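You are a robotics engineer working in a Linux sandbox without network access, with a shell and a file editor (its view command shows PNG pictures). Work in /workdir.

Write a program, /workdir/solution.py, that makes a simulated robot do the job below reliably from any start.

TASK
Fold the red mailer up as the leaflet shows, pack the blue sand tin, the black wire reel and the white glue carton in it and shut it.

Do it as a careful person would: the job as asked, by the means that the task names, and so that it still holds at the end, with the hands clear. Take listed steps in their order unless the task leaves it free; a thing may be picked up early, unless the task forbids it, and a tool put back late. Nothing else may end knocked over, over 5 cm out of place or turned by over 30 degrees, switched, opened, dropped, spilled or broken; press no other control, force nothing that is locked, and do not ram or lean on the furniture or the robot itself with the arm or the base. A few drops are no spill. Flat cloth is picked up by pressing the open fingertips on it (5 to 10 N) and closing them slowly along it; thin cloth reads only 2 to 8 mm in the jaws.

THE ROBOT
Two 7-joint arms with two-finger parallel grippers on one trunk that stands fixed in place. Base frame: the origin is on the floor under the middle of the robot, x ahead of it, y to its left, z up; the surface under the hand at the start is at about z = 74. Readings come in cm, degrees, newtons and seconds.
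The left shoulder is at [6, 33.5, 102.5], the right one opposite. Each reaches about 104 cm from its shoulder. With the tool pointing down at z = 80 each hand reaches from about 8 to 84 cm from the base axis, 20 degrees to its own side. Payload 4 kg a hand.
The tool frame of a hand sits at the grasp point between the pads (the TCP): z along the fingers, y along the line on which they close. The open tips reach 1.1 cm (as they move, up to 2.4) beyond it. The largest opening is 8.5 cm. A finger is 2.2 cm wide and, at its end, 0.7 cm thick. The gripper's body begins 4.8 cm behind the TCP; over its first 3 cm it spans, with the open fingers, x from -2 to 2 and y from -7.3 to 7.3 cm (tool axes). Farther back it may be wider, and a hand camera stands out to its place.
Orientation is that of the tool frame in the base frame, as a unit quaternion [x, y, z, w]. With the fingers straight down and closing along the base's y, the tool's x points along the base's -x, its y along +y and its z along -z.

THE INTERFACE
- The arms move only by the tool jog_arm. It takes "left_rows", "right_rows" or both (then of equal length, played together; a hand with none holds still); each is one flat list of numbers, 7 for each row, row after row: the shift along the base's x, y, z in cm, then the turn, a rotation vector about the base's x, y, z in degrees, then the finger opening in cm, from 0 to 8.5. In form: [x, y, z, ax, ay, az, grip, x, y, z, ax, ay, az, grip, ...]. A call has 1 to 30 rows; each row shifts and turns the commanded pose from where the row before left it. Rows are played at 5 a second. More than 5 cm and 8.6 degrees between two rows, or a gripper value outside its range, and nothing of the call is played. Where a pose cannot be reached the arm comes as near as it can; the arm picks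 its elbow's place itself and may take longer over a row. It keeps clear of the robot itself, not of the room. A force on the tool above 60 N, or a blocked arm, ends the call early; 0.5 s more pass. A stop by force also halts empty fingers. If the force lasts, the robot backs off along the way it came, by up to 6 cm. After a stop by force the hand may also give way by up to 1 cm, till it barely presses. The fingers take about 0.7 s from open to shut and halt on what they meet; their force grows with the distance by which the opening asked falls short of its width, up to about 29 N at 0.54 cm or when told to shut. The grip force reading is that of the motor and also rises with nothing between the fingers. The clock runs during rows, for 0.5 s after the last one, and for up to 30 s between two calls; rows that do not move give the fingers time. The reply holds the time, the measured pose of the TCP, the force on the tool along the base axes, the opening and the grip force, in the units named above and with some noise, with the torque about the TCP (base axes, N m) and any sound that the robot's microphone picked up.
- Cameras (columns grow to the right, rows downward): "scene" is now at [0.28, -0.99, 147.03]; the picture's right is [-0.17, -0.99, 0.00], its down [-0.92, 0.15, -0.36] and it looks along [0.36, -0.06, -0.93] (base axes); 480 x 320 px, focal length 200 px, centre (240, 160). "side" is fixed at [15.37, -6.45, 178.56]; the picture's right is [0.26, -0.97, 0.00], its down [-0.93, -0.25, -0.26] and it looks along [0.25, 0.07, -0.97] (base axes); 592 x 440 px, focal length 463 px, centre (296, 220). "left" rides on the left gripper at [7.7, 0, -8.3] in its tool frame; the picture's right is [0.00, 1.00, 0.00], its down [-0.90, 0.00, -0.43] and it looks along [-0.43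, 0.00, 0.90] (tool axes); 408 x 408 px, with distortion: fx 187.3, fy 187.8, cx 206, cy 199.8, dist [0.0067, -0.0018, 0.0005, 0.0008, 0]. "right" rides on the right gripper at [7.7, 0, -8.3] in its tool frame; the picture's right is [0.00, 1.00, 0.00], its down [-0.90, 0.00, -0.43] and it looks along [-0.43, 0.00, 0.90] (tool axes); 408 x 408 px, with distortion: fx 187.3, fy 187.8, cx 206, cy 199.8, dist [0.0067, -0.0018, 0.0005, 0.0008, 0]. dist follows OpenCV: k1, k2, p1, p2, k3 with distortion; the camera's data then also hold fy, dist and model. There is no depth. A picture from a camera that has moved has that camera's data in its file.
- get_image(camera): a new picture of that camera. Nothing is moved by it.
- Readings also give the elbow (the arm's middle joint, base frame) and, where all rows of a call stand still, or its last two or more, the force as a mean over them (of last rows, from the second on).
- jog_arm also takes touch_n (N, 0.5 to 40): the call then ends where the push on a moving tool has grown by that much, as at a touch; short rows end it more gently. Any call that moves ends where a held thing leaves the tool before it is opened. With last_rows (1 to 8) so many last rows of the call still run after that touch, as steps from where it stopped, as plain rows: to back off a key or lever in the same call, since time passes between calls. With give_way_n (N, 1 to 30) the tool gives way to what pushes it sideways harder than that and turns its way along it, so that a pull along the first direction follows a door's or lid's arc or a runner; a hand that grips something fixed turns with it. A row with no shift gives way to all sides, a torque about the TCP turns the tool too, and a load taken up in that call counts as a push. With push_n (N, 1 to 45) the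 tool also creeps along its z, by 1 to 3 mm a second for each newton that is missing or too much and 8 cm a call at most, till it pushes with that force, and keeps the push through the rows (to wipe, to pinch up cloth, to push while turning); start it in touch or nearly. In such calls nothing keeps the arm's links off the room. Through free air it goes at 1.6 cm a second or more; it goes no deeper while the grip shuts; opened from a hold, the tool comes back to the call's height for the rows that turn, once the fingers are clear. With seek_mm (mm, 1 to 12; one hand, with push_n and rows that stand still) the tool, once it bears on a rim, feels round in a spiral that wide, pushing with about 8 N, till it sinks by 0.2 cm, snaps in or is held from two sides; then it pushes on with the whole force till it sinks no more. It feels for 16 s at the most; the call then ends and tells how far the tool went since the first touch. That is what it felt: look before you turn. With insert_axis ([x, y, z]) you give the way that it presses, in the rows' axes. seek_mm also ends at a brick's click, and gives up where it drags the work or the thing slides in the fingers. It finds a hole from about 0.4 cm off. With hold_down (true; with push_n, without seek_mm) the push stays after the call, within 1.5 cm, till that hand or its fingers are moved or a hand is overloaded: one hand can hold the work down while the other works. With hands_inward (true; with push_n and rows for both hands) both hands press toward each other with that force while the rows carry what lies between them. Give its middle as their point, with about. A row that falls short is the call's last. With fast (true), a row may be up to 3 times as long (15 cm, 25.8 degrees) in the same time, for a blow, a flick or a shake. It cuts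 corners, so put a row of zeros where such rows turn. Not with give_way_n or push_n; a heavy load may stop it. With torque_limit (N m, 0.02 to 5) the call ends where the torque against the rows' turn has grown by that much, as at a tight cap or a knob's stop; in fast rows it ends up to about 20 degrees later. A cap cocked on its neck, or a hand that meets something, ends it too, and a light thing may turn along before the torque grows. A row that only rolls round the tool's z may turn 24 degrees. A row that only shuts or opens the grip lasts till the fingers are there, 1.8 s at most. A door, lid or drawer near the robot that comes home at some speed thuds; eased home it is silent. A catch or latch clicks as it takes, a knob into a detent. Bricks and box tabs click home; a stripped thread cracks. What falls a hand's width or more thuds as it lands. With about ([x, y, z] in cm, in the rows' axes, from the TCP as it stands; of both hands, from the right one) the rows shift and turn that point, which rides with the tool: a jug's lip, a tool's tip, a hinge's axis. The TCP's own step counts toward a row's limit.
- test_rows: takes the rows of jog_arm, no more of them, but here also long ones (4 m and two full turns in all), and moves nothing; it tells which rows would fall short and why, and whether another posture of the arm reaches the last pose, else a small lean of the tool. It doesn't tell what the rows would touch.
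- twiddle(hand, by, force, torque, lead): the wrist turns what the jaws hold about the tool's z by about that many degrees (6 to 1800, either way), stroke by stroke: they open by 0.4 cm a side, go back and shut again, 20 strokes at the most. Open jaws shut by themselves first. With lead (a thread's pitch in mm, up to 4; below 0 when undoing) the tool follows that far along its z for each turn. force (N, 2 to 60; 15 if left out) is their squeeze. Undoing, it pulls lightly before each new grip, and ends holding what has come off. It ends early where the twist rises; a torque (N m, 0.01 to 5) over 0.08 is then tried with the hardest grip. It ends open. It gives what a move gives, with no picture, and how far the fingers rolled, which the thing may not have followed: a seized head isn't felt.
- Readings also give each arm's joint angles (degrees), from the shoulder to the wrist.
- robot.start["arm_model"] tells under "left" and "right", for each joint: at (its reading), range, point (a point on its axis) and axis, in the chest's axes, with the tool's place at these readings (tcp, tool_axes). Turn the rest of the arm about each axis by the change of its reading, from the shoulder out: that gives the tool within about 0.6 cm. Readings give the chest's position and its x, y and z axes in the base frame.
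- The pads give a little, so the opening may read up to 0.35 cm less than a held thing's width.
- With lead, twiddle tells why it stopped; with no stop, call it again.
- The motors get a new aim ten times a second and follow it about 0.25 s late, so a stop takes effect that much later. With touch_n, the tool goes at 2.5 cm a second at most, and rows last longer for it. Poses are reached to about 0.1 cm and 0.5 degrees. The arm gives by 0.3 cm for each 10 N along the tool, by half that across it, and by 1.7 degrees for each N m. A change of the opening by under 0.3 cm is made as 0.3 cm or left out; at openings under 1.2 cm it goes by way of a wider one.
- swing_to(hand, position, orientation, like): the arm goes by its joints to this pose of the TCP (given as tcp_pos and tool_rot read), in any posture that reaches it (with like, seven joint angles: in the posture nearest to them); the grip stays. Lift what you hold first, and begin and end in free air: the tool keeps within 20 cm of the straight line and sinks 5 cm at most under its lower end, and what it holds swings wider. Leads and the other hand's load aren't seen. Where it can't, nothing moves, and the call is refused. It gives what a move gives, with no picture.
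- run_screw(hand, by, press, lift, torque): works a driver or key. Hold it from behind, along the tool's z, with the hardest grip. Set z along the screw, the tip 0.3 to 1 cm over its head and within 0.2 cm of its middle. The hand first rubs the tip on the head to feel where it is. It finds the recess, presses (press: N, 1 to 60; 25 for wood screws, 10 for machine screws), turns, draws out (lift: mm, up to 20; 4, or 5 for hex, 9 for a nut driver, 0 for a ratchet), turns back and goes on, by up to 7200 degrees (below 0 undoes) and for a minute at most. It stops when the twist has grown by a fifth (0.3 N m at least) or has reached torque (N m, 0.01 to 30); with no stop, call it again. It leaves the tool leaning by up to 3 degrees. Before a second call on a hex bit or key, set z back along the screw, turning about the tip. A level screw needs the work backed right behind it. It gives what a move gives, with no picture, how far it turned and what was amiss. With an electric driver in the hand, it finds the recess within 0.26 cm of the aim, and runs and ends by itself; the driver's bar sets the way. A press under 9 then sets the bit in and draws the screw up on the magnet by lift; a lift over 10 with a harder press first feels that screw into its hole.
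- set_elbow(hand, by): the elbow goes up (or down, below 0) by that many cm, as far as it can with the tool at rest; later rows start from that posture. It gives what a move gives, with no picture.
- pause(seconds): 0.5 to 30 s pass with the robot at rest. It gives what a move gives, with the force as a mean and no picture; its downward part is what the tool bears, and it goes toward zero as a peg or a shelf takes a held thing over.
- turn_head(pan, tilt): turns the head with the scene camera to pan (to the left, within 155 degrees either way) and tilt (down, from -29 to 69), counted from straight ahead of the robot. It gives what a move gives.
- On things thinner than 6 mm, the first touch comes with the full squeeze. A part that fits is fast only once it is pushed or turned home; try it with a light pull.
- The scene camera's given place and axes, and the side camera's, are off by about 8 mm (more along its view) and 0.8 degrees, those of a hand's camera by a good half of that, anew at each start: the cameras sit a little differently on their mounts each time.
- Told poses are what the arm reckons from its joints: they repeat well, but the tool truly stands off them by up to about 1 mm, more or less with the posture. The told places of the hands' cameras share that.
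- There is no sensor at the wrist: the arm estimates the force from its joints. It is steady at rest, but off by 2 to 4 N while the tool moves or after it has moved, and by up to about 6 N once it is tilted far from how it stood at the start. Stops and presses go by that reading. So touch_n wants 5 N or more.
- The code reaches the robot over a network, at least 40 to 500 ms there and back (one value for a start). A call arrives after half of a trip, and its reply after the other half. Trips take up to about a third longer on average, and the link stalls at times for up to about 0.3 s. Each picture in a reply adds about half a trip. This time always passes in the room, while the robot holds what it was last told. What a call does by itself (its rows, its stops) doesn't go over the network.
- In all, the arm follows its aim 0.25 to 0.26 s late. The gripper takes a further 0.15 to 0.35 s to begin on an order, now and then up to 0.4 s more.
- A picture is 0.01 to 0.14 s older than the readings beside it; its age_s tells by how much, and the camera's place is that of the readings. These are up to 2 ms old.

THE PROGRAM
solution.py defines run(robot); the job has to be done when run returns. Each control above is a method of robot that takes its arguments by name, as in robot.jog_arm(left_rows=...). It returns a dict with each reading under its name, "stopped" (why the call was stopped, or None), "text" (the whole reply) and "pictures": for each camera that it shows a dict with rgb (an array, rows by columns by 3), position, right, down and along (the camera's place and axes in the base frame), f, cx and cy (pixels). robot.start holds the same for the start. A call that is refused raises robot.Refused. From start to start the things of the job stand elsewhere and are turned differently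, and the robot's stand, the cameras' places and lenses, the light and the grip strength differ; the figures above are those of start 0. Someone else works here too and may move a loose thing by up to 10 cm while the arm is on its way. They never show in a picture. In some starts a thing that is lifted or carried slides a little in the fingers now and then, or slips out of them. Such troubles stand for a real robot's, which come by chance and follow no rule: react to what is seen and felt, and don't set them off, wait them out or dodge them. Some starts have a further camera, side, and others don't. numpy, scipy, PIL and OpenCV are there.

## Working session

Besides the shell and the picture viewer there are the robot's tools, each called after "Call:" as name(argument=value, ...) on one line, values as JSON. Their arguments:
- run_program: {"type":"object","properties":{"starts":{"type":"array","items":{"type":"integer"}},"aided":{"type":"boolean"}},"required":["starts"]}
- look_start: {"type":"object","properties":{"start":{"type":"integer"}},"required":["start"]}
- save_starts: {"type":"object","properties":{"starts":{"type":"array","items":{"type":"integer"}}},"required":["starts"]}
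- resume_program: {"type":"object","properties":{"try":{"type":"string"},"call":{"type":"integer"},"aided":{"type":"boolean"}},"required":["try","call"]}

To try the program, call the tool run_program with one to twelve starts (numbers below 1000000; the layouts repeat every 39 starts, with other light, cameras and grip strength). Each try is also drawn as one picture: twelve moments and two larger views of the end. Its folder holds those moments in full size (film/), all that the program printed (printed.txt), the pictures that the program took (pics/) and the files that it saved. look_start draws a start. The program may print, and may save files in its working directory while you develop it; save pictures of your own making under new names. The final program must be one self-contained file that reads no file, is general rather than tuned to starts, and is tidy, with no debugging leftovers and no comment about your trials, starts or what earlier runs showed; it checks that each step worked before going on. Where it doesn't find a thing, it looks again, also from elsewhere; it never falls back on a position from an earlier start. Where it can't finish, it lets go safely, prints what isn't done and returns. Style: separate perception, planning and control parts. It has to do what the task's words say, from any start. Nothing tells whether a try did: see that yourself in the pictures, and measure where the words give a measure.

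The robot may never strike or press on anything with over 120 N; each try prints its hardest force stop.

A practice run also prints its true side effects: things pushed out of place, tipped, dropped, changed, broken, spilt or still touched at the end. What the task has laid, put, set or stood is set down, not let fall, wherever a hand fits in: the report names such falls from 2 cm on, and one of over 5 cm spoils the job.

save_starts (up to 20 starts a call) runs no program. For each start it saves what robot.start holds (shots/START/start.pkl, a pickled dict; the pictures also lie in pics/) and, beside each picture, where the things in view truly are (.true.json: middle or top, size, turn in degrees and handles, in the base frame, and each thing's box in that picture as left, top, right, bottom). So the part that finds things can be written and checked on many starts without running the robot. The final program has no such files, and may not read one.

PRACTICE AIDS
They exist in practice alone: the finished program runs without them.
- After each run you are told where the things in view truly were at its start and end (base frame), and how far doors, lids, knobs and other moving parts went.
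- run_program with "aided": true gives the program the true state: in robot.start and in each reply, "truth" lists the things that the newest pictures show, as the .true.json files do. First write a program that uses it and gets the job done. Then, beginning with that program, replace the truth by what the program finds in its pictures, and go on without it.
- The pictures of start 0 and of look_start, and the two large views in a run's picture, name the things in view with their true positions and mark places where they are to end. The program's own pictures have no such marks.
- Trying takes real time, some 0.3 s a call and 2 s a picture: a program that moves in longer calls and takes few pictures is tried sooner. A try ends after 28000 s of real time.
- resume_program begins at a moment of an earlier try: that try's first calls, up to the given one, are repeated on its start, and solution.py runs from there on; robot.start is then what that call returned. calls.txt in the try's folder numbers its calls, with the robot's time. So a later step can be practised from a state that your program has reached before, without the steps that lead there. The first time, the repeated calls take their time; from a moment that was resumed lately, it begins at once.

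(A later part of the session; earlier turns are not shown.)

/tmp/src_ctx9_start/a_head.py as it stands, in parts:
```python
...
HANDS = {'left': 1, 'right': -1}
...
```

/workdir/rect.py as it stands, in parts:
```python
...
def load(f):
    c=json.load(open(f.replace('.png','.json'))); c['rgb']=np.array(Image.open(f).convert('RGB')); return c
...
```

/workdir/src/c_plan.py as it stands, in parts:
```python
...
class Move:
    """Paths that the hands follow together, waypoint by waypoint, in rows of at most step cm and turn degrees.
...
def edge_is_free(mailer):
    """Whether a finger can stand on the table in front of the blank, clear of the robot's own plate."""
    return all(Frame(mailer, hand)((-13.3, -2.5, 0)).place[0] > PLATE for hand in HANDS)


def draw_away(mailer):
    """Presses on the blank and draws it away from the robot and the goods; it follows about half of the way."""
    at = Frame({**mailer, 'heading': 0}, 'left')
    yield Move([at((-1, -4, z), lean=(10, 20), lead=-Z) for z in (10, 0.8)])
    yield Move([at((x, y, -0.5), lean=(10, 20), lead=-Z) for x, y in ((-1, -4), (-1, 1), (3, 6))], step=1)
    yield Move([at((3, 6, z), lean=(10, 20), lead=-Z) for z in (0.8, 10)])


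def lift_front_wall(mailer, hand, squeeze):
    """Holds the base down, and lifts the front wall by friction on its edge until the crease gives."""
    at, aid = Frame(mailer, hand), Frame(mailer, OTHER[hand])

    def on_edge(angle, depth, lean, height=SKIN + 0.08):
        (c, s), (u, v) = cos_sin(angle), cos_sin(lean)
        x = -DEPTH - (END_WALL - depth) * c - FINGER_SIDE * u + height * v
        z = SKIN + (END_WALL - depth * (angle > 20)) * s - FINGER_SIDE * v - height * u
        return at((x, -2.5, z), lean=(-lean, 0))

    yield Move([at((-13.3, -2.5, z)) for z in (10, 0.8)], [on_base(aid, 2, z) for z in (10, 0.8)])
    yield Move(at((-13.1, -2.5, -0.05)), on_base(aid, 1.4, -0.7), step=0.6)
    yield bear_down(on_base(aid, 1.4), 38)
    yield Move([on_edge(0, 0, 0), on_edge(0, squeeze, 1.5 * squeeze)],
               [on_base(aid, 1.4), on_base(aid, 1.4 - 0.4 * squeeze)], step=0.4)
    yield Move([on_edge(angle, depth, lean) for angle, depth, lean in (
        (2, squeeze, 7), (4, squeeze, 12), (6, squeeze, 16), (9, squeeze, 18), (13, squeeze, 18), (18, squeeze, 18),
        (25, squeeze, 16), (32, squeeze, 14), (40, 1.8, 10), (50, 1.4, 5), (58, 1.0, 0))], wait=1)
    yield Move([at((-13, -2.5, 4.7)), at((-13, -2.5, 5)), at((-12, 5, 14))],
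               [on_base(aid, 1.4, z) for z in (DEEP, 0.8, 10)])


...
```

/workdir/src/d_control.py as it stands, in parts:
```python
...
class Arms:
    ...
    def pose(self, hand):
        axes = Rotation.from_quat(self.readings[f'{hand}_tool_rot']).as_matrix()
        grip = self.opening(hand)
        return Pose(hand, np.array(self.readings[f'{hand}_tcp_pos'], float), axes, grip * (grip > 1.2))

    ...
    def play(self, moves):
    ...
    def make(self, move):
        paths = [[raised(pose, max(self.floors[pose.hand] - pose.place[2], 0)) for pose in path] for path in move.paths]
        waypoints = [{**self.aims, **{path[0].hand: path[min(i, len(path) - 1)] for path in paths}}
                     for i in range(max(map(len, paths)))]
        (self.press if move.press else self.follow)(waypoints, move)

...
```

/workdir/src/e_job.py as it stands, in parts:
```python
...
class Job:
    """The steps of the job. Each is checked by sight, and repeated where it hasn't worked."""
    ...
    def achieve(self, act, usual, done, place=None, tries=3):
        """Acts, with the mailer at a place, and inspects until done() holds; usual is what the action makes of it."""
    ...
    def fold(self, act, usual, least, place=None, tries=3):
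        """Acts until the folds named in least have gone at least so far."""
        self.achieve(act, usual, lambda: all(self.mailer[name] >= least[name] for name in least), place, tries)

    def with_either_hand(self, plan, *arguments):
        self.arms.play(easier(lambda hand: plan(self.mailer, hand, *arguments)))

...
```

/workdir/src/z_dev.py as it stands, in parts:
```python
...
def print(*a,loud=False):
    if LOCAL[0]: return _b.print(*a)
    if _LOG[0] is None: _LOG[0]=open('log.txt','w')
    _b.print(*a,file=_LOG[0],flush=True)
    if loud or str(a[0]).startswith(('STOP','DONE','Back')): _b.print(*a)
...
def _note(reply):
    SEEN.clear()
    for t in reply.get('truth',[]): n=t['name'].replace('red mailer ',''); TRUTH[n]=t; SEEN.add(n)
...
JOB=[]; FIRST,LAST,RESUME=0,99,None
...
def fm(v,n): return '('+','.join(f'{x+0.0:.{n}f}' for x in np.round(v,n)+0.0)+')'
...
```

```bash
cd /workdir; cat src/e_job.py; cat build.sh
```

```text
# ======================================================================================
# The job
# ======================================================================================

LOOKOUTS = ((0, 35), (-70, 25), (50, 40))       # the hands' turn and outward lean, the usual pair first
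LEAST_SCORE = 0.35                              # of an item that is taken as found
SIDE_FACING = OTHER                             # the mailer's side next to each hand once it is turned round


class Job:
    """The steps of the job. Each is checked by sight, and repeated where it hasn't worked."""

    def __init__(self, robot):
        self.arms = Arms(robot)
        self.mailer = {'x': 45.0, 'y': 10.0, 'heading': 0.0, **dict.fromkeys(FOLDS, 0.0)}
        self.room, self.views, self.grip_height = None, [], LOW_GRIP

    def steps(self):
        return [('find the mailer', self.survey),
                ('fold the front wall up', self.front_wall),
                ('fold the back wall up', self.back_wall),
                *((f'fold the ears in with the {hand} hand', partial(self.ears, hand)) for hand in ('right', 'left')),
                *((f'roll a side wall with the {hand} hand', partial(self.side_wall, hand)) for hand in HANDS),
                *((f'pack the {name}', partial(self.pack, name)) for name in GOODS),
                ('fold the tuck flap', self.tuck_flap),
                *((f'fold a wing with the {hand} hand', partial(self.wing, hand)) for hand in HANDS),
                ('shut the lid', self.lid)]

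    # ------------------------------------------------------------ looking

    def look_from(self, turn, outward):
        self.arms.park(*(lookout(self.mailer, hand, turn, outward) for hand in HANDS))
        return [self.arms.view(hand) for hand in HANDS]

    def survey(self):
        """Finds the flat blank, calibrates the cameras on it, and sees how much room there is."""
        first = [View(camera, self.arms.robot.start['pictures'][camera]) for camera in ('scene', *HANDS)]
        self.mailer = search_mailer(first, self.mailer)
        for hand in HANDS:
            pose = lookout(self.mailer, hand, *LOOKOUTS[-1])
            self.arms.swing(pose, self.arms.models[hand].best_posture(pose))
        for _ in range(3):
            views = [view for place in LOOKOUTS[::-1] for view in self.look_from(*place)] + [self.arms.view('scene')]
            self.mailer = search_mailer(views[-3:], self.mailer)
            mailer, share = calibrate(views, self.mailer)
            if share > 0.8:
                self.mailer, self.room = mailer, find_room(first + views, mailer)
                return
        raise Trouble('no flat blank is seen')

    def inspect(self, worked=()):
        """Sees where the mailer stands and how far the folds worked on went, from elsewhere if need be."""
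        for place in LOOKOUTS:
            self.views = self.look_from(*place)
            mailer, share = track_mailer(self.views, self.mailer, worked)
            if share > 0.6:
                self.mailer = mailer
                return
        raise Trouble('the mailer is not seen as it should be')

    def stands_at(self, place, mailer, distance, angle):
        return (np.hypot(mailer['x'] - place['x'], mailer['y'] - place['y']) < distance
                and abs(wrapped(mailer['heading'] - place['heading'])) < angle)

    # ------------------------------------------------------------ trying

    def achieve(self, act, usual, done, place=None, tries=3):
        """Acts, with the mailer at a place, and inspects until done() holds; usual is what the action makes of it."""
        for attempt in range(tries):
            if done():
                return
            if place:
                self.bring_to(place)
            try:
                act(attempt)
                self.mailer.update(usual)
            except Trouble as trouble:
                print(f'Backing off: {trouble}')
                self.arms.recover(trouble)
            self.inspect([name for name in usual if name in FOLDS])
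        if not done():
            raise Trouble(f'it did not work in {tries} tries')

    def fold(self, act, usual, least, place=None, tries=3):
        """Acts until the folds named in least have gone at least so far."""
        self.achieve(act, usual, lambda: all(self.mailer[name] >= least[name] for name in least), place, tries)

    def with_either_hand(self, plan, *arguments):
        self.arms.play(easier(lambda hand: plan(self.mailer, hand, *arguments)))

    def with_hold(self, hand, plan):
        """One hand follows the plan while the other holds the front wall."""
        self.arms.play(take_hold(self.mailer, OTHER[hand], self.grip_height))
        seen, _ = track_mailer([self.arms.view(hand)], self.mailer, ())
        if not self.stands_at(self.mailer, seen, 0.7, 4):
            raise Trouble('the mailer is not where the hand holds')
        self.arms.play(plan(self.mailer, hand))
        self.arms.play(let_go(self.mailer, OTHER[hand], self.grip_height))

    def bring_to(self, place):
        self.achieve(lambda _: self.with_either_hand(carry, place, self.room, self.grip_height),
                     {**place, 'front wall': 88}, lambda: self.stands_at(place, self.mailer, 2.5, 7), tries=5)

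    # ------------------------------------------------------------ folding

    def front_wall(self):
        def lift(attempt):
            self.achieve(lambda _: self.arms.play(draw_away(self.mailer)), {}, lambda: edge_is_free(self.mailer))
            self.with_either_hand(lift_front_wall, min(2.0 + 0.2 * attempt, 2.8))

        def fold_over(_):
            self.fold(lift, {'front wall': 24}, {'front wall': 14}, tries=5)
            self.with_either_hand(fold_front_wall)

        self.fold(fold_over, {'front wall': 95, 'left front ear': -44, 'right front ear': -44}, {'front wall': 84})

    def back_wall(self):
        place = work_place(self.room, 0)
        self.fold(lambda _: self.with_either_hand(crease_back_wall),
                  {'base': 0, 'back wall': 29, 'front wall': 85}, {'back wall': 20}, place, tries=5)
        self.fold(lambda _: self.arms.play(raise_back_wall(self.mailer, 'left')),
                  {'base': 0, 'back wall': 48}, {'back wall': 40}, place)
        self.fold(lambda _: self.arms.play(fold_back_wall(self.mailer, 'left')),
                  {'back wall': 98, 'front wall': 80, 'left back ear': -42, 'right back ear': -42},
                  {'back wall': 87}, place, tries=4)

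    def ears(self, hand):
        ears = [f'{SIDE_FACING[hand]} {end} ear' for end in ('front', 'back')]
        self.fold(lambda _: self.with_hold(hand, fold_ears), {'back wall': 88, **dict.fromkeys(ears, 86)},
                  dict.fromkeys(ears, 60), work_place(self.room, 180))

    def side_wall(self, hand):
        side, clicks = SIDE_FACING[hand], self.arms.clicks

        def stands():
            return self.mailer[f'{side} outer wall'] > 80

        def roll(attempt):
            self.with_hold(hand, partial(seat_side_wall, x=2.5 * (-1) ** attempt) if stands() else roll_side_wall)

        self.achieve(roll, {f'{side} {name}': 90 for name in ('outer wall', 'wall top', 'inner wall')},
                     lambda: stands() and self.arms.clicks >= clicks + 2, work_place(self.room, 180), tries=4)

    def tuck_flap(self):
        self.fold(lambda _: self.with_hold('left', fold_tuck_flap), {'tuck flap': 55}, {'tuck flap': 40},
                  work_place(self.room, 180))

    def wing(self, hand):
        wing = f'{SIDE_FACING[hand]} lid wing'
        self.fold(lambda _: self.with_hold(hand, fold_wing), {wing: 91}, {wing: 80}, work_place(self.room, 180))

    def lid(self):
        flaps = ('tuck flap', 'left lid wing', 'right lid wing')
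        self.fold(lambda _: self.arms.play(shut_lid(self.mailer)), {'lid': 91, **dict.fromkeys(flaps, 89)},
                  {'lid': 85, **dict.fromkeys(flaps, 75)}, shutting_place(self.room))

    # ------------------------------------------------------------ packing

    def views_from(self, poses):
        views = []
        for pose in poses:
            self.arms.park(pose)
            views.append(self.arms.view(pose.hand))
        return views

    def find_goods(self, name):
        """Looks from one place after another till the item shows; tells also where its neighbours are."""
        for spot in search_spots(self.mailer, self.room):
            views = self.views_from(lookout(spot, 'right', outward=lean, distance=27) for lean in (-20, 0))
            region = (self.room.near + 1, self.room.far), (spot['y'] - 24, spot['y'] + 20)
            finds = {item: find_item(views, self.mailer, item, region, 0.2) for item in GOODS}
            finds = {item: found for item, found in finds.items() if found.score > LEAST_SCORE}
            if name in finds:
                yield finds.pop(name), [found.place for found in finds.values()]

    def hover_over(self, name):
        """Brings the open hand over an item and sees it from there; returns its place and the hand's turn."""
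        for found, neighbours in self.find_goods(name):
            for _ in range(3):
                views = self.views_from(hover_poses(name, found, grasp_turn(name, found, neighbours)))
                before, found = found, find_item(views, self.mailer, name, square_round(found.place, 11), 0.1)
                if found.score < LEAST_SCORE:
                    break
                if np.hypot(*(found.place - before.place)[:2]) < 1.5:
                    return found, grasp_turn(name, found, neighbours)
        raise Trouble(f'the {name} is not found')

    def transfer(self, name):
        """Takes an item into its berth, and lets go on the floor or at a touch just short of it."""
        found, turn = self.hover_over(name)
        self.arms.play(pick_up(name, found, turn))
        self.arms.play([Move(way_in(self.mailer, name, self.arms.aims['right'].grip), step=3, laden=True)])
        if abs(self.arms.opening('right') - GOODS[name].length + 0.08) > 0.3:
            raise Slipped(f'the {name} is not in the hand')
        berth = berth_pose(self.mailer, name, 0, self.arms.aims['right'].grip)
        try:
            self.arms.play(lower(berth))
        except Touched:
            if self.arms.aims['right'].place[2] > berth.place[2] + 1.7:
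                raise
        self.arms.play(release(self.mailer, name, self.arms.aims['right']))

    def is_packed(self, name):
        berth = berth_place(self.mailer, name)
        return match_item(self.views, self.mailer, name, square_round(berth, 2), 0.15, berth[2]).score > LEAST_SCORE

    def pack(self, name):
        self.grip_height = HIGH_GRIP
        self.achieve(lambda _: self.transfer(name), {}, lambda: self.is_packed(name), packing_place(self.room), tries=6)


def run(robot):
    job = Job(robot)
    steps = job.steps()
    for number, (_, step) in enumerate(steps):
        try:
            step()
        except Trouble as trouble:
            print(f'Stopped: {trouble}. Not done: ' + '; '.join(what for what, _ in steps[number:]))
            with suppress(Trouble):
                job.arms.back_off()
            return
    print('The mailer is folded, packed and shut.')
#!/bin/sh
# build.sh          -> final program;  build.sh dev [extra.py] -> with hooks
cd /workdir
if [ "$1" = dev ]; then cat src/a_head.py src/b_see.py src/c_plan.py src/d_control.py src/e_job.py src/z_dev.py $2 > solution.py
else cat src/a_head.py src/b_see.py src/c_plan.py src/d_control.py src/e_job.py > solution.py; fi
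```

```bash
cd /workdir; awk '/^\[1\]/{f=1} /^\[2\]/{f=0} f' runs/031_start34/log.txt | cut -c1-190 | head -90
```

```text
[1] fold the front wall up t=31
    0 t=37 L(-13.2,-2.6,0.7)F(0,-1,2) R(1.1,-2.2,1.3)F(0,1,-1) box(0.1,-0.1,0.1)
    1 t=38 L(-13.1,-2.6,0.0)F(0,-1,1) R(0.9,-2.1,0.6)F(2,-2,11)
    2 t=45 R(0.9,-2.1,0.6)F(-4,-14,38)
    3 t=48 L(-12.2,-2.6,0.0)F(-27,0,16) R(1.1,-2.0,0.6)F(7,-9,33) box(0.3,0.0,0.1)
   t=50 STOP stopped in row 9 (right hand): the force on the tool passed its limit 
    4 t=50 L(-11.6,-2.5,0.8)F(-1,0,2) box(1.1,0.2,0.1)
Backing off: stopped in row 9 (right hand): the force on the tool passed its limit at 60 N (the readings are from after the stop); the commanded pose is now the measured one
    0 t=60 L(-7.2,15.4,28.5)F(-2,-1,3) R(8.1,-15.7,28.4)F(1,0,0) box(0.8,0.0,1.1)
    0 t=61 L(-7.6,15.4,28.6)F(-1,-1,4) R(7.6,-15.6,28.3)F(1,1,0)
 see2 t=61 (63.8,10.1,-25) q=0.96 err(-0.03,0.17,-0.4) fw=-2/0
    0 t=66 L(-13.3,-2.5,0.7)F(-1,-1,2) R(1.3,-2.2,1.3)F(1,1,0) box(0.1,-0.1,0.4)
    1 t=67 L(-13.0,-2.5,0.0)F(-2,-1,4) R(0.9,-2.1,0.6)F(3,-4,12) box(0.1,-0.1,-0.6)
    2 t=74 R(0.9,-2.0,0.6)F(-3,-14,37)
    3 t=77 L(-12.2,-2.5,0.0)F(-28,-1,17) R(1.1,-1.9,0.6)F(7,-7,32) box(0.3,0.1,0.4)
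   t=79 Q6 left 12 STOP stopped in row 7 (right hand): the force on the tool passed its limit 
    4 t=79 L(-11.9,-2.5,0.3)F(2,1,4) box(0.9,0.1,0.4)
Backing off: stopped in row 7 (right hand): the force on the tool passed its limit at 60 N (the readings are from after the stop); the commanded pose is now the measured one
    0 t=87 L(-8.3,15.5,28.5)F(-1,-1,4) R(6.6,-15.9,28.2)F(1,0,0) box(0.6,0.1,0.4)
    0 t=88 L(-7.5,15.6,28.5)F(0,0,4) R(7.3,-15.5,28.5)F(0,1,0)
 see2 t=88 (64.3,10.0,-25) q=0.97 err(0.01,0.14,-0.2) fw=-2/0
    0 t=93 L(-13.3,-2.4,0.8)F(1,-1,2) R(1.1,-2.3,1.2)F(1,1,0) box(0.1,-0.1,0.2)
    1 t=94 L(-13.0,-2.4,0.0)F(0,-1,2) R(0.9,-2.2,0.6)F(1,-4,11)
    2 t=102 R(0.9,-2.1,0.6)F(-4,-13,36)
    3 t=104 L(-12.2,-2.4,0.0)F(-27,1,15) R(1.1,-2.0,0.6)F(9,-8,30) box(0.4,0.1,0.2)
    4 t=108 L(-9.2,-2.5,4.1)F(0,-2,3) box(1.2,0.3,1.2) fw=5
    5 t=110 L(-11.9,5.1,14.2)F(0,0,1) R(0.5,-2.2,10.4)F(1,1,-1) box(0.8,0.1,1.2)
    0 t=112 L(-7.3,15.6,28.6)F(-2,0,4) R(7.4,-15.6,28.6)F(-1,0,1)
 see2 t=112 (65.0,10.0,-24) q=0.98 err(-0.06,0.24,-0.3) fw=2/5
    0 t=116 L(-13.3,-2.5,0.8)F(-1,0,3) R(1.2,-2.1,1.3)F(1,1,0) box(0.2,-0.2,0.3)
    1 t=117 L(-13.1,-2.5,0.0)F(0,0,3) R(1.0,-2.1,0.6)F(3,-4,11)
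    2 t=124 R(1.0,-2.1,0.6)F(-3,-14,36)
    3 t=127 L(-12.2,-2.4,0.0)F(-29,0,15) R(1.2,-2.0,0.6)F(11,-5,30) box(0.4,0.0,0.3)
   t=129 Q6 left 12 STOP stopped in row 7 (right hand): the force on the tool passed its limit 
    4 t=129 L(-11.2,-2.4,0.3)F(-2,-2,2) box(1.1,0.1,0.3) fw=10
Backing off: stopped in row 7 (right hand): the force on the tool passed its limit at 60 N (the readings are from after the stop); the commanded pose is now the measured one
    0 t=139 L(-7.7,15.3,28.7)F(-2,-2,5) R(6.5,-16.2,28.5)F(1,1,0) box(0.7,0.0,0.3)
    0 t=141 L(-7.0,15.6,28.7)F(-2,-2,5) R(7.0,-15.7,28.5)F(0,0,1)
 see2 t=141 (65.7,10.0,-24) q=0.97 err(-0.00,0.16,0.3) fw=5/8
    0 t=145 L(-13.3,-2.5,0.8)F(0,-1,2) R(1.2,-2.2,1.3)F(0,1,0) box(0.1,-0.1,-0.3)
    1 t=146 L(-13.1,-2.5,0.0)F(0,0,2) R(1.0,-2.1,0.6)F(2,-4,10)
    2 t=154 R(1.0,-2.0,0.6)F(-6,-16,38)
    3 t=157 L(-12.1,-2.5,0.0)F(-28,0,15) R(1.2,-1.9,0.6)F(8,-8,33) box(0.3,0.1,-0.3)
   t=159 STOP stopped in row 6 (right hand): the force on the tool passed its limit 
    4 t=159 L(-11.7,-2.4,0.3)F(1,-1,4) box(1.0,0.2,-0.3) fw=6
Backing off: stopped in row 6 (right hand): the force on the tool passed its limit at 60 N (the readings are from after the stop); the commanded pose is now the measured one
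    0 t=168 L(-7.6,15.4,28.5)F(-2,-1,5) R(6.2,-16.0,28.4)F(1,-1,1) box(0.7,0.1,-0.3)
    0 t=170 L(-7.0,15.7,28.5)F(-1,-1,4) R(6.9,-15.8,28.5)F(1,0,0)
 see2 t=170 (66.4,10.0,-23) q=0.96 err(0.02,0.15,0.5) fw=3/5
Backing off: it did not work in 5 tries
    0 t=172 L(-7.6,15.5,28.4)F(-1,-1,4) R(6.1,-16.1,28.5)F(1,0,0) box(0.0,-0.1,-0.5)
    0 t=173 L(-6.9,15.7,28.5)F(-2,0,4) R(6.9,-15.7,28.5)F(0,0,-1)
 see2 t=173 (66.4,10.0,-23) q=0.97 err(0.03,0.18,0.5) fw=3/5 lfe=1/0 rfe=0/0
    0 t=178 L(-13.3,-2.5,0.8)F(-2,0,2) R(1.2,-2.2,1.4)F(1,1,0)
    1 t=179 L(-13.1,-2.5,0.0)F(-2,0,2) R(0.9,-2.1,0.6)F(2,-4,10)
    2 t=187 R(0.9,-2.1,0.6)F(-4,-15,38) box(0.1,0.0,-0.5)
    3 t=189 L(-12.1,-2.5,0.0)F(-24,1,12) R(1.2,-1.9,0.6)F(6,-7,33) box(0.4,0.1,0.5)
    4 t=193 L(-9.6,-2.4,4.0)F(-6,1,1) box(0.7,0.2,-0.5) fw=54
    5 t=196 L(-12.0,5.0,14.0)F(0,-2,2) R(0.5,-2.2,10.4)F(0,0,0) box(0.4,0.1,-0.5) fw=25
    0 t=198 L(-6.9,15.8,28.6)F(-2,-1,5) R(6.9,-15.8,28.5)F(1,0,0)
 see2 t=198 (66.8,10.1,-24) q=0.97 err(-0.04,0.17,0.5) fw=25/25
    0 t=203 L(-13.5,5.0,0.9)F(0,1,2) R(1.1,-2.1,1.3)F(2,-1,1) box(0.1,-0.1,-0.5)
    1 t=204 L(-13.4,5.0,0.3)F(0,0,3) R(0.9,-2.1,0.6)F(1,-3,10)
    2 t=209 R(0.9,-2.0,0.6)F(-3,-10,26)
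    3 t=212 L(-2.9,5.0,3.2)F(-10,0,12) box(0.3,0.2,-0.5) fw=141 lfe=-10 rfe=-10
    4 t=225 L(-1.9,5.0,1.7)F(-13,-2,23) box(0.3,0.2,-1.5) fw=161 lfe=-79 rfe=-79
    5 t=229 L(-9.4,7.0,13.1)F(-1,-2,4) fw=96 lfe=-44 rfe=-44
    6 t=230 R(1.1,-2.2,12.5)F(0,-1,-1) box(0.1,0.1,-1.5)
    0 t=233 L(-6.8,15.8,28.7)F(-2,-1,6) R(6.9,-15.7,28.5)F(1,0,0)
 see2 t=233 (66.9,10.3,-25) q=0.96 err(0.03,0.18,0.5) fw=98/96 lfe=-44/-44 rfe=-44/-44
```

```bash
cd /workdir; for s in 8 67 65 39 37 16 17; do echo "== $s"; grep -v '^    [0-9 ]' runs/031_start$s/log.txt | awk '/^\[1\]/{f=1} /^\[2\]/{f=0} f' | cut -c1-150;  grep -E 'ELBOW|Q6|STOP|Backing|another' runs/031_start$s/log.txt | cut -c1-130 | head -8; done; cat src/z_dev.py
```

```text
== 8
[1] fold the front wall up t=26
   t=32 swing left [ 10  19  26  99 -35  92  29] off 2
 see2 t=42 (32.6,10.2,-3) q=0.94 err(-0.12,-0.06,-0.7) 
 see2 t=62 (32.5,10.3,-3) q=0.94 err(-0.10,-0.06,-0.6) fw=19/22
   t=66 swing right [ -7  15 -24 103 -33  67   1] off 3
 see2 t=96 (32.4,10.4,-2) q=0.95 err(-0.12,-0.03,-0.4) fw=99/96 lfe=-44/-45 rfe=-45/-45
   t=203 STOP stopped in row 3 (right hand): the held thing left the tool; the comma
   t=773 STOP stopped in row 17 (left hand): the held thing left the tool; the comma
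== 67
[1] fold the front wall up t=31
 see2 t=56 (62.1,15.1,-15) q=0.93 err(-0.11,0.01,-0.9) fw=10/13
 see2 t=81 (62.1,15.2,-15) q=0.92 err(-0.07,-0.00,-0.9) fw=27/28
 see2 t=115 (62.2,15.3,-16) q=0.93 err(-0.08,-0.02,-1.1) fw=98/96 lfe=-46/-45 rfe=-45/-45
   t=11 swing left [-26  44  -8  59 -32  92 -28] off 1 ELBOW [ 22. -42. 140.]
   t=228 STOP stopped in row 3 (right hand): the held thing left the tool; the comma
   t=808 STOP stopped in row 20 (left hand): the held thing left the tool; the comma
== 65
[1] fold the front wall up t=32
   t=37 swing left [-26  15   5 100 -28  89  39] off 0
   t=41 swing right [-18  18 -50 103 -24  54 -15] off 0
 see2 t=60 (34.6,16.9,5) q=0.95 err(-0.13,0.20,-0.4) fw=19/24
 see2 t=92 (34.5,17.0,5) q=0.95 err(-0.12,0.18,-0.2) fw=99/97 lfe=-44/-45 rfe=-44/-45
   t=11 swing left [-53  16 -17 106 -27  85  -5] off 2 ELBOW [ 25. -40. 139.]
   t=204 STOP stopped in row 3 (right hand): the held thing left the tool; the comma
   t=610 Q6 right 14
   t=612 Q6 right 4
   t=615 Q6 right 4
   t=823 STOP stopped in row 10 (left hand): the held thing left the tool; the comma
== 39
[1] fold the front wall up t=31
   t=36 swing left [-29  15   5 101 -27  91  41] off 0
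 see2 t=55 (33.9,18.0,21) q=0.95 err(-0.02,-0.10,0.2) fw=24/23
 see2 t=87 (33.8,18.0,21) q=0.96 err(-0.05,-0.13,-0.5) fw=99/96 lfe=-45/-45 rfe=-44/-45
   t=205 STOP stopped in row 3 (right hand): the held thing left the tool; the comma
   t=581 Q6 right 15
   t=771 STOP stopped in row 8 (left hand): the held thing left the tool; the comman
== 37
[1] fold the front wall up t=30
 see2 t=55 (34.5,10.8,28) q=0.93 err(0.03,0.04,0.5) fw=20/21
   t=61 Q6 left 13
   t=62 Q6 left 11
   t=63 Q6 left 11
   t=64 Q6 left 11
   t=65 Q6 left 11
   t=66 Q6 left 11
 see2 t=90 (34.5,10.8,28) q=0.94 err(-0.00,0.02,-0.1) fw=99/96 lfe=-44/-45 rfe=-44/-45
   t=61 Q6 left 13
   t=62 Q6 left 11
   t=63 Q6 left 11
   t=64 Q6 left 11
   t=65 Q6 left 11
   t=66 Q6 left 11
   t=208 STOP stopped in row 3 (right hand): the held thing left the tool; the comma
   t=587 STOP stopped in row 4 (right hand): the held thing left the tool; the comma
== 16
[1] fold the front wall up t=29
 see2 t=56 (39.5,0.9,23) q=0.95 err(-0.03,-0.04,0.1) fw=22/22
 see2 t=93 (39.4,0.8,23) q=0.95 err(-0.08,-0.08,-0.1) fw=99/97 lfe=-43/-45 rfe=-44/-45
   t=213 STOP stopped in row 3 (right hand): the held thing left the tool; the comma
   t=590 STOP stopped in row 12 (right hand): the held thing left the tool; the comm
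Backing off: the fingers lost their hold
   t=908 STOP stopped in row 13 (left hand): the held thing left the tool; the comma
== 17
[1] fold the front wall up t=32
   t=38 swing left [-12  25   2  86 -35  82  23] off 1
 see2 t=61 (52.0,8.1,-30) q=0.95 err(-0.12,0.12,-0.1) fw=24/23
   t=65 swing right [ 21  24  23  88 -46  76  14] off 1
 see2 t=100 (51.9,8.3,-31) q=0.92 err(-0.16,0.09,0.4) fw=99/97 lfe=-44/-45 rfe=-46/-45
   t=10 swing left [-28  29 -14  86 -32  79 -25] off 1 ELBOW [ 21. -42. 141.]
   t=214 STOP stopped in row 3 (right hand): the held thing left the tool; the comma

# ---------------- dev hooks (not part of the final program)
import time as _time, builtins as _b
_LOG=[None]
def print(*a,loud=False):
    if LOCAL[0]: return _b.print(*a)
    if _LOG[0] is None: _LOG[0]=open('log.txt','w')
    _b.print(*a,file=_LOG[0],flush=True)
    if loud or str(a[0]).startswith(('STOP','DONE','Back')): _b.print(*a)
TRUTH={}; SEEN=set(); LOCAL=[False]; T0=_time.time()
def _ab(n): return ''.join(w[0] for w in n.split()) if n!='lid' else n
def _note(reply):
    SEEN.clear()
    for t in reply.get('truth',[]): n=t['name'].replace('red mailer ',''); TRUTH[n]=t; SEEN.add(n)
def _true(m):
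    t=TRUTH['red mailer']; return {**m,'x':t['centre'][0],'y':t['centre'][1],'heading':m['heading']+wrapped(t['yaw']+90-m['heading']),**{n:TRUTH[n]['now'] for n in FOLDS if n in TRUTH and 'now' in TRUTH[n]},**({'base':0} if LOCAL[0] else {})}
_call=Arms.call
def call(self,control,**kw):
    r=_call(self,control,**kw); _note(r)
    ex=[l for l in r['text'].split('\n') if l.startswith(('heard','touch:','WARN'))]
    if control=='set_elbow': print(f"   elbow {kw['hand']} t={r['t']:.0f}",np.round(r[kw['hand']+'_elbow']).astype(int),np.round(r[kw['hand']+'_joint angles']).astype(int))
    if control=='jog_arm' and 'out of reach' in r['text']: ex+=[l[:260] for l in r['text'].split('\n') if 'out of reach' in l]
    if control=='swing_to': ex.append(f"swing {kw['hand']} {np.round(r[kw['hand']+'_joint angles']).astype(int)} off {np.abs(np.array(r[kw['hand']+'_joint angles'])-kw['like']).max():.0f}")
    if not LOCAL[0] and 'right_elbow' in r:
        if r['right_elbow'][1]<-39.5: ex.append(f"ELBOW {np.round(r['right_elbow'])}")
        for h in HANDS:
            if r[h+'_joint angles'][5]<15: ex.append(f"Q6 {h} {r[h+'_joint angles'][5]:.0f}")
    if r['stopped']: ex.append('STOP '+r['stopped'][:70])
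    if ex: print(f"   t={r['t']:.0f}",*ex)
    return r
Arms.call=call
_track=track_mailer; _last={}
def track_mailer(views,mailer,worked):
    t0=_time.time()
    m,share=(_true(mailer),1.0) if LOCAL[0] else _track(views,mailer,worked)
    out=f" see{len(views)} t={JOB[0].arms.readings['t']:.0f} ({m['x']:.1f},{m['y']:.1f},{m['heading']:.0f}) q={share:.2f}"
    if 'red mailer' in TRUTH:
        t=_true(m); out+='' if LOCAL[0] else f" err({m['x']-t['x']:.2f},{m['y']-t['y']:.2f},{m['heading']-t['heading']:.1f})"
        out+=' '+' '.join(f"{_ab(n)}={m[n]:.0f}"+('' if LOCAL[0] else f"/{t[n]:.0f}") for n in FOLDS if n in worked or abs(m[n]-_last.get(n,0))>4 or(n in SEEN and abs(m[n]-t[n])>6))
    else: out+=' '+' '.join(f"{_ab(n)}={m[n]:.0f}" for n in FOLDS if n in worked or abs(m[n]-_last.get(n,0))>4)
    _last.update(m)
    if len(views)>1 or not LOCAL[0]: print(out)
    if not LOCAL[0]: _dump('track',views,mailer,worked,m)
    return m,share
_N=[0]
def _dump(kind,views,*rest):
    import pickle
    _N[0]+=1; pickle.dump(([v.raw for v in views],rest,dict(TRUTH),set(SEEN)),open(f'{_N[0]:03d}_{kind}.pkl','wb'))
_vinit=View.__init__
def vinit(self,camera,picture): _vinit(self,camera,picture); self.raw=(camera,picture)
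View.__init__=vinit
_find=match_item
def match_item(views,mounts,name,region,cell,level):
    t=TRUTH.get(name); xr,yr=region
    if LOCAL[0]:
        c=np.array(t['centre'])-GOODS[name].height/2*Z
        return Found(c,t['yaw'],float(xr[0]<c[0]<xr[1] and yr[0]<c[1]<yr[1]))
    f=_find(views,mounts,name,region,cell,level); _dump('item',views,mounts,name,xr,yr,cell)
    e=f"err{np.round(f.place+GOODS[name].height/2*Z-t['centre'],2)}"+('' if GOODS[name].round else f" {wrapped(2*(f.heading-t['yaw']))/2:.0f}") if t and name in SEEN else ''
    if f.score>0.15 or cell<0.2: print(f"  {name.split()[-1]} c{cell} {np.round(f.place,1)} s={f.score:.2f} {e}")
    return f
_fi=find_item
def find_item(views,mounts,name,region,cell): return match_item(views,mounts,name,region,cell,0) if LOCAL[0] else _fi(views,mounts,name,region,cell)
_cal=calibrate
def calibrate(views,mailer):
    m,share=(_true(mailer),1.0) if LOCAL[0] else _cal(views,mailer)
    if not LOCAL[0]:
        _dump('cal',views,mailer)
        print(f" cal q={share:.2f}",*[np.round([m[k] for k in mount_keys(h)],2) for h in HANDS],*([np.round([m[k]-_true(m)[k] for k in PLACE],2)] if TRUTH else []))
    return m,share
_room=find_room
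def find_room(views,mailer):
    r=_room(views[:3] if LOCAL[0] else views,JOB[1] if LOCAL[0] else mailer); print(' room',*np.round(r)); return r
_search=search_mailer
def search_mailer(views,mailer):
    if LOCAL[0] and views[0].camera!='scene': return mailer
    m=_search(views,mailer)
    if LOCAL[0]: JOB.append(_cal(views,m)[0])
    return m
_view=Arms.view
def view(self,camera):
    if LOCAL[0]: v=View.__new__(View); v.camera='none'; return v
    return _view(self,camera)
Arms.view=view
JOB=[]; FIRST,LAST,RESUME=0,99,None
def run(robot):
    LOCAL[0]=type(robot).__name__=='Sim'; _note(robot.start); job=Job(robot); JOB.append(job)
    if RESUME: RESUME(job)
    for number,(what,step) in list(enumerate(job.steps()))[FIRST:LAST+1]:
        print(f"[{number}] {what} t={job.arms.readings['t']:.0f}")
        if not LOCAL[0]: __import__('pickle').dump((job.mailer,job.room and tuple(job.room)),open(f'state{number}.pkl','wb'))
        try: step()
        except Trouble as trouble:
            print('STOPPED',trouble)
            with suppress(Trouble): job.arms.back_off()
            return
    print('DONE',f"t={job.arms.readings['t']:.0f}")
VERBOSE=[0]; NOISE=[0.0]; _seen={}; _rng=np.random.default_rng(0)
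def fm(v,n): return '('+','.join(f'{x+0.0:.{n}f}' for x in np.round(v,n)+0.0)+')'
_play=Arms.play; _make=Arms.make; _I=[0]
def play(self,moves): _I[0]=-1; _play(self,moves)
def make(self,mv):
        _I[0]+=1; i=_I[0]
        try: _make(self,mv)
        finally:
          if VERBOSE[0] or not LOCAL[0]:
            m=JOB[0].mailer; F=turn_about(Z,m['heading']); o=np.array([m['x'],m['y'],TABLE]); out=f"    {i} t={self.readings['t']:.0f}"
            for p in mv.paths:
                h=p[0].hand; q=self.pose(h); w=self.opening(h); out+=f" {h[0].upper()}{fm((q.place+q.axes[:,2]*tip_reach(w)-o)@F,1)}F{fm(self.readings[h+'_contact_force']@F,0)}"+(f'g{w:.2f}' if abs(w-p[-1].grip)>0.12 else '')
            if 'red mailer' in TRUTH:
                t=_true(m); b=np.r_[((np.array([t['x'],t['y'],TABLE])-o)@F)[:2],t['heading']-m['heading']]
                if abs(b-_seen.get('b',0)).max()>0.15: out+=' box'+fm(b,1); _seen['b']=b
                for n in FOLDS:
                    if abs(t[n]-_seen.get(n,0))>2.5: out+=f' {_ab(n)}={t[n]:.0f}'; _seen[n]=t[n]
            print(out)
Arms.play=play; Arms.make=make
_tm=track_mailer
def track_mailer(views,mailer,worked):
    m,q=_tm(views,mailer,worked)
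    if LOCAL[0] and NOISE[0]:
        m={**m,'x':m['x']+NOISE[0]*_rng.uniform(-1,1),'y':m['y']+NOISE[0]*_rng.uniform(-1,1),'heading':m['heading']+NOISE[0]*4*_rng.uniform(-1,1)}
    return m,q
```

```bash
cd /workdir; for s in 8 67 65 39 37 16 17; do echo "== $s"; awk '/^\[1\]/{f=1} /^\[2\]/{f=0} f' runs/031_start$s/log.txt | grep -E '^    [234] ' | cut -c1-150 | head -6 | grep -v 'lfe\|F(.*,2[3-9])$' ; done; ls runs/031_start34 | head -20; grep -n 'force' runs/031_start34/calls.txt | head -5 | cut -c1-400; sed -n 20,50p runs/031_start34/calls.txt | cut -c1-200
```

```text
== 8
    2 t=40 L(1.8,5.5,10.4)F(1,0,-1)
    2 t=51 L(0.9,2.0,0.5)F(1,3,41)
    3 t=53 R(-12.4,2.5,0.0)F(-25,-2,5) L(0.9,2.0,0.5)F(14,-1,38)
    4 t=57 R(-10.3,2.5,4.5)F(-14,-3,12) fw=50
    2 t=72 L(0.8,2.2,0.6)F(3,3,31)
== 67
    2 t=45 R(0.9,-2.1,0.6)F(-4,-11,37)
    3 t=47 L(-12.3,-2.6,0.0)F(-25,0,10) R(1.0,-2.0,0.5)F(5,-6,33) box(0.2,0.2,1.2)
    4 t=51 L(-9.4,-2.6,4.0)F(-1,-1,0) box(0.7,0.3,1.2) fw=13
    2 t=70 R(1.0,-2.1,0.6)F(-7,-11,39)
    3 t=72 L(-12.1,-2.5,0.0)F(-27,0,14) R(1.1,-2.0,0.5)F(6,-6,35) box(0.3,0.2,0.9)
    4 t=76 L(-9.6,-2.4,3.9)F(-5,0,0) fw=58
== 65
    2 t=50 L(1.0,2.1,0.6)F(6,3,45)
    3 t=52 R(-12.5,2.5,0.0)F(-24,-4,7) L(1.0,2.0,0.5)F(19,-2,43)
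    4 t=56 R(-10.3,2.5,4.6)F(-14,-3,10) fw=52
== 39
    2 t=44 L(1.0,2.1,0.5)F(6,5,38)
    3 t=46 R(-12.5,2.5,0.0)F(-27,-5,11) L(0.9,2.1,0.6)F(17,2,37)
    4 t=51 R(-10.3,2.6,4.6)F(-16,-5,16) box(0.1,0.1,-0.2) fw=51
== 37
    2 t=44 R(0.8,-2.1,0.5)F(-4,-3,39)
    3 t=46 L(-12.1,-2.5,0.0)F(-29,4,5) R(1.1,-2.1,0.5)F(13,2,34) box(0.4,0.0,-0.7)
    4 t=50 L(-10.1,-2.6,4.3)F(-15,4,11) box(0.6,-0.1,-0.7) fw=48
    2 t=66 R(0.8,-2.1,0.6)F(-3,-1,30)
== 16
    2 t=44 R(0.9,-2.2,0.6)F(-7,-4,43)
    3 t=46 L(-12.4,-2.5,0.0)F(-26,-1,6) R(1.0,-2.2,0.6)F(7,-3,40)
    4 t=51 L(-10.3,-2.5,4.4)F(-17,3,11) box(0.2,0.0,1.0) fw=49
    2 t=66 R(1.0,-2.2,0.6)F(-4,-3,30)
== 17
    2 t=50 L(0.9,2.3,0.5)F(-6,0,42)
    3 t=52 R(-12.4,2.5,0.0)F(-19,-4,4) L(0.9,2.3,0.5)F(7,0,39)
    4 t=57 R(-10.3,2.5,4.5)F(-11,-6,8) fw=50
001_cal.pkl
002_track.pkl
003_track.pkl
004_track.pkl
005_track.pkl
006_track.pkl
007_track.pkl
008_track.pkl
009_track.pkl
010_track.pkl
011_track.pkl
012_track.pkl
013_track.pkl
014_track.pkl
015_track.pkl
016_track.pkl
017_track.pkl
018_track.pkl
019_track.pkl
020_track.pkl
20 43.6 s jog_arm
21 44.5 s jog_arm
22 45.4 s jog_arm
23 47.5 s jog_arm
24 49.9 s jog_arm
25 57.6 s jog_arm
26 59.9 s jog_arm
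27 60.9 s jog_arm
28 61.2 s get_image
29 61.5 s get_image
30 65.8 s jog_arm
31 67.2 s jog_arm
32 68.1 s jog_arm
33 69.1 s jog_arm
34 70.0 s jog_arm
35 70.9 s jog_arm
36 71.8 s jog_arm
37 72.7 s jog_arm
38 73.6 s jog_arm
39 74.5 s jog_arm
40 76.8 s jog_arm
41 78.8 s jog_arm
42 85.5 s jog_arm
43 87.2 s jog_arm
44 88.1 s jog_arm
45 88.3 s get_image
46 88.6 s get_image
47 93.0 s jog_arm
48 94.3 s jog_arm
49 95.2 s jog_arm
50 96.1 s jog_arm
```

```bash
cd /workdir; cat x1.py; python - <<'E'
import json,glob
o=[]
for s in range(39):
    f=sorted(glob.glob(f'shots/{s}/pics/*scene.true.json'))
    d=json.load(open(f[0])); d=d if isinstance(d,list) else d.get('things',d)
    for t in d:
        if t['name']=='red mailer': o.append((round(t['centre'][0]),round(t['centre'][1]),round((t['yaw']+90+180)%360-180),s))
print(sorted(o))
E
```

```text
def run(robot):
    _note(robot.start); job=Job(robot); JOB.append(job); job.mailer.update({'x':30.4,'y':4.7,'heading':-0.4}); A=job.arms; m=job.mailer
    at=Frame(m,'right')
    for y in (-2.5,):
      for x in (-13.1,-12.8,-12.6,-14.5):
        A.aims={h:A.pose(h) for h in HANDS}; A.make(Move(at((x,y,1.0)),step=0.6)); A.aims={h:A.pose(h) for h in HANDS}
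        A.make(Move(at((x,y,-0.1)),step=0.4))
        print(x,fm((A.pose('right').place-at.origin-2.4*Z)@at.axes,2),[l[:230] for l in A.readings['text'].split('\n') if not l.startswith(('left','right_','t:','chest','head','truth','{','['))][:3],loud=True)
[(30, 5, 0, 8), (32, 10, -33, 35), (32, 16, -2, 13), (33, 9, -4, 31), (33, 15, 6, 22), (34, 10, -16, 29), (34, 11, 29, 37), (34, 13, 18, 11), (34, 18, 22, 0), (35, -1, 20, 36), (35, 17, 5, 26), (36, 6, -11, 9), (36, 19, -22, 33), (39, 12, 20, 10), (39, 13, -35, 19), (40, 1, 23, 16), (40, 4, 5, 30), (40, 8, -5, 20), (42, 12, -33, 4), (43, 3, -8, 3), (43, 19, -5, 18), (44, 11, -34, 27), (44, 16, 4, 14), (45, 12, 19, 21), (45, 14, 17, 12), (45, 16, 11, 23), (45, 18, 20, 25), (49, 17, -8, 32), (50, 17, -15, 7), (50, 18, 18, 1), (52, 8, -30, 17), (52, 14, -9, 6), (53, 12, 20, 15), (53, 14, -24, 24), (55, 11, 6, 38), (60, 14, 13, 5), (62, 15, -14, 28), (63, 10, -26, 34), (63, 14, 4, 2)]
```

```bash
cd /workdir; python - <<'E'
import pickle
m,r=pickle.load(open('runs/031_start34/state1.pkl','rb')); print({k:round(float(m[k]),3) for k in ('x','y','heading')},r)
E
cat > x3.py <<'E'
def run(robot):
    _note(robot.start); job=Job(robot); JOB.append(job)
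    job.mailer.update(MAILER); A=job.arms; m=job.mailer
    moves=list(lift_front_wall(m,'left',2.0))
    A.aims={'left':moves[3].paths[0][-1],'right':A.pose('right')}
    for p in moves[4].paths[0]:
        try: A.make(Move(p))
        except Trouble as t: print('T',t,loud=True); print(A.readings['text'][:1500],loud=True); break
        r=A.readings
        print(*[f"{h[0]} P{fm(r[h+'_tcp_pos'],2)} F{fm(r[h+'_contact_force'],0)} M{fm(r[h+'_moment'],1)} q{fm(r[h+'_joint angles'],0)}" for h in HANDS],loud=True)
E
python - <<'E'
import pickle
m,r=pickle.load(open('/workdir/runs/031_start34/state1.pkl','rb'))
open('/workdir/x3.py','a').write('MAILER='+repr({k:float(m[k]) for k in ('x','y','heading')})+'\n')
E
./build.sh dev x3.py
```

```text
{'x': 63.058, 'y': 10.287, 'heading': -26.14} (np.float64(49.0), np.float64(95.5), np.float64(-13.5), np.float64(78.5))
```

Call:
resume_program(try="031_start34", call=23, aided=true)

```text
start 34: the program ran to its end; ended at 58 s after 11 calls; force stops 0; side effects: kit box is still touched; kit box front is still touched; picture: runs/032_start34/film.png
truly, at the start (base frame, cm): red mailer middle [63.1, 10.1, 74.1], turned -116.0 degrees; blue sand tin middle [67.9, -32.2, 76.5], turned 8.0 degrees; red mailer inside top [63.4, 9.9, 74.3], turned -116.0 degrees; black wire reel middle [66.9, -24.7, 76.3], turned 8.0 degrees; white glue carton middle [65.9, -17.6, 76.3], turned 8.0 degrees; red mailer front wall middle [55.4, 13.9, 74.1], turned to 0.0 degrees (shut 90.0, open 0.0); red mailer right front ear middle [50.4, 3.5, 74.1], turned to -0.0 degrees (shut 90.0, open 0.0); refill goods board middle [66.9, -25.1, 74.5], turned 8.0 degrees; red mailer right inner wall middle [54.8, -6.6, 74.1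], turned to 0.0 degrees (shut 90.0, open 0.0); red mailer right outer wall middle [57.6, -0.9, 74.1], turned to -0.0 degrees (shut 90.0, open 0.0); red mailer left front ear middle [60.6, 24.1, 74.1], turned to -0.0 degrees (shut 90.0, open 0.0); red mailer right wall top middle [56.2, -3.8, 74.1], turned to 0.0 degrees (shut 90.0, open 0.0); red mailer left outer wall middle [68.5, 21.1, 74.1], turned to -0.0 degrees (shut 90.0, open 0.0); red mailer right back ear middle [65.5, -3.9, 74.1], turned to 0.0 degrees (shut 90.0, open 0.0); red mailer back wall middle [70.7, 6.3, 74.1], turned to -0.0 degrees (shut 90.0, open 0.0); red mailer left wall top middle [69.9, 24.0, 74.1], turned to 0.0 degrees (shut 90.0, open 0.0)
truly, at the end (base frame, cm): red mailer middle [63.8, 10.1, 74.1], turned -116.0 degrees; blue sand tin middle [67.9, -32.2, 76.5], turned 8.0 degrees; red mailer inside top [64.2, 9.9, 74.3], turned -116.0 degrees; black wire reel middle [66.9, -24.7, 76.3], turned 8.0 degrees; white glue carton middle [65.9, -17.6, 76.3], turned 8.0 degrees; red mailer front wall middle [56.9, 13.4, 76.1], turned to 44.1 degrees (shut 90.0, open 0.0); red mailer back wall middle [71.5, 6.4, 74.2], turned to 0.2 degrees (shut 90.0, open 0.0); red mailer right outer wall middle [58.5, -1.0, 74.2], turned to 0.8 degrees (shut 90.0, open 0.0); red mailer right front ear middle [52.0, 3.0, 76.1], turned to 0.0 degrees (shut 90.0, open 0.0); red mailer right back ear middle [66.4, -3.9, 74.2], turned to 0.1 degrees (shut 90.0, open 0.0); red mailer right wall top middle [57.1, -3.9, 74.2], turned to -0.0 degrees (shut 90.0, open 0.0); red mailer left front ear middle [61.9, 23.7, 76.1], turned to 0.0 degrees (shut 90.0, open 0.0); red mailer right inner wall middle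 [55.7, -6.7, 74.3], turned to -0.0 degrees (shut 90.0, open 0.0); red mailer left outer wall middle [69.1, 21.1, 74.2], turned to 0.7 degrees (shut 90.0, open 0.0); red mailer lid middle [79.1, 2.7, 74.2], turned to -0.2 degrees (shut 90.0, open 0.0); red mailer left back ear middle [76.4, 16.8, 74.2], turned to 0.2 degrees (shut 90.0, open 0.0)
truly, parts that move: red mailer front wall turns from 90 (shut) to 0 (open) degrees: 0 at the start, 0 to 44.1 on the way, 44.1 at the end; red mailer right front ear turns from 90 (shut) to 0 (open) degrees: -0 at the start, -0 to -0 on the way, 0 at the end; red mailer right inner wall turns from 90 (shut) to 0 (open) degrees: 0 at the start, 0 to 0 on the way, -0 at the end; red mailer right outer wall turns from 90 (shut) to 0 (open) degrees: -0 at the start, -0 to 0.9 on the way, 0.8 at the end; red mailer left front ear turns from 90 (shut) to 0 (open) degrees: -0 at the start, -0 to -0 on the way, 0 at the end; red mailer right wall top turns from 90 (shut) to 0 (open) degrees: 0 at the start, 0 to 0 on the way, -0 at the end; red mailer left outer wall turns from 90 (shut) to 0 (open) degrees: -0 at the start, -0 to 0.8 on the way, 0.7 at the end; red mailer right back ear turns from 90 (shut) to 0 (open) degrees: 0 at the start, 0 to 0.1 on the way, 0.1 at the end
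l P(50.84,13.45,76.48) F(-23,12,16) M(0.3,0.6,0.1) q(18,44,-7,102,9,30,-5) r P(62.80,6.51,76.38) F(3,-11,34) M(-0.3,0.1,0.2) q(10,61,-18,82,-54,25,8)
l P(50.67,13.50,76.51) F(-22,12,16) M(0.5,0.7,0.0) q(19,42,-6,108,10,21,-6) r P(62.82,6.50,76.37) F(3,-11,34) M(-0.3,0.1,0.3) q(10,61,-18,82,-54,25,8)
l P(50.60,13.55,76.55) F(-21,10,13) M(0.6,0.8,0.0) q(20,40,-5,112,11,14,-7) r P(62.83,6.50,76.37) F(3,-10,33) M(-0.3,0.1,0.2) q(10,61,-18,82,-54,25,8)
l P(50.55,13.57,76.57) F(-19,10,8) M(0.4,0.9,0.0) q(20,40,-4,115,11,10,-8) r P(62.85,6.50,76.37) F(3,-11,34) M(-0.3,0.1,0.2) q(10,61,-18,82,-54,25,8)
l P(50.61,13.56,76.59) F(-18,10,3) M(0.3,0.7,0.0) q(20,40,-4,115,11,10,-8) r P(62.89,6.51,76.36) F(4,-10,33) M(-0.3,0.1,0.2) q(10,61,-18,82,-54,25,8)
l P(50.69,13.54,77.10) F(-18,10,3) M(0.3,0.6,-0.1) q(20,39,-4,114,11,11,-7) r P(62.91,6.51,76.36) F(4,-10,34) M(-0.3,0.1,0.2) q(10,61,-18,82,-54,25,8)
l P(50.86,13.48,77.00) F(-20,11,4) M(0.2,0.6,0.0) q(20,40,-5,112,11,15,-7) r P(62.99,6.52,76.39) F(6,-9,32) M(-0.2,0.0,0.2) q(10,61,-18,82,-54,25,8)
l P(51.14,13.36,77.48) F(-20,10,3) M(0.3,0.3,0.0) q(19,40,-6,109,10,20,-6) r P(63.06,6.50,76.38) F(6,-8,32) M(-0.3,0.0,0.2) q(10,61,-18,82,-54,25,9)
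l P(51.47,13.20,78.27) F(-20,10,5) M(0.4,0.4,0.0) q(18,41,-7,104,10,28,-6) r P(63.09,6.49,76.38) F(6,-9,32) M(-0.3,0.0,0.2) q(10,61,-18,82,-54,25,9)
l P(52.16,12.86,79.54) F(-20,10,11) M(0.2,0.1,0.0) q(18,42,-8,97,9,38,-5) r P(63.09,6.49,76.38) F(7,-8,32) M(-0.3,0.0,0.2) q(10,61,-18,82,-54,25,9)
l P(52.98,12.41,80.59) F(-13,7,10) M(0.2,-0.1,0.0) q(18,44,-8,90,8,48,-4) r P(63.10,6.49,76.38) F(6,-9,32) M(-0.3,0.0,0.2) q(10,61,-18,82,-54,25,9)
```

```bash
cd /workdir; cp -r src /tmp/src_ctx10_start
python - <<'E'
import re
p='/workdir/src/c_plan.py'; s=open(p).read()
old="""        (25, squeeze, 16), (32, squeeze, 14), (40, 1.8, 10), (50, 1.4, 5), (58, 1.0, 0))], wait=1)"""
new="""        (25, squeeze, 16), (32, squeeze, 14), (40, 1.8, 10), (50, 1.4, 5), (58, 1.0, 0))], step=0.3, turn=2.5, wait=1)"""
assert old in s
open(p,'w').write(s.replace(old,new))
E
cat > x4.py <<'E'
LAST=1
def _only_lift(self):
    def lift(attempt):
        self.achieve(lambda _: self.arms.play(draw_away(self.mailer)), {}, lambda: edge_is_free(self.mailer))
        self.with_either_hand(lift_front_wall, min(2.0 + 0.2 * attempt, 2.8))
    self.fold(lift, {'front wall': 24}, {'front wall': 14}, tries=5)
Job.front_wall=_only_lift
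E
./build.sh dev x4.py
```

```text
(no output)
```

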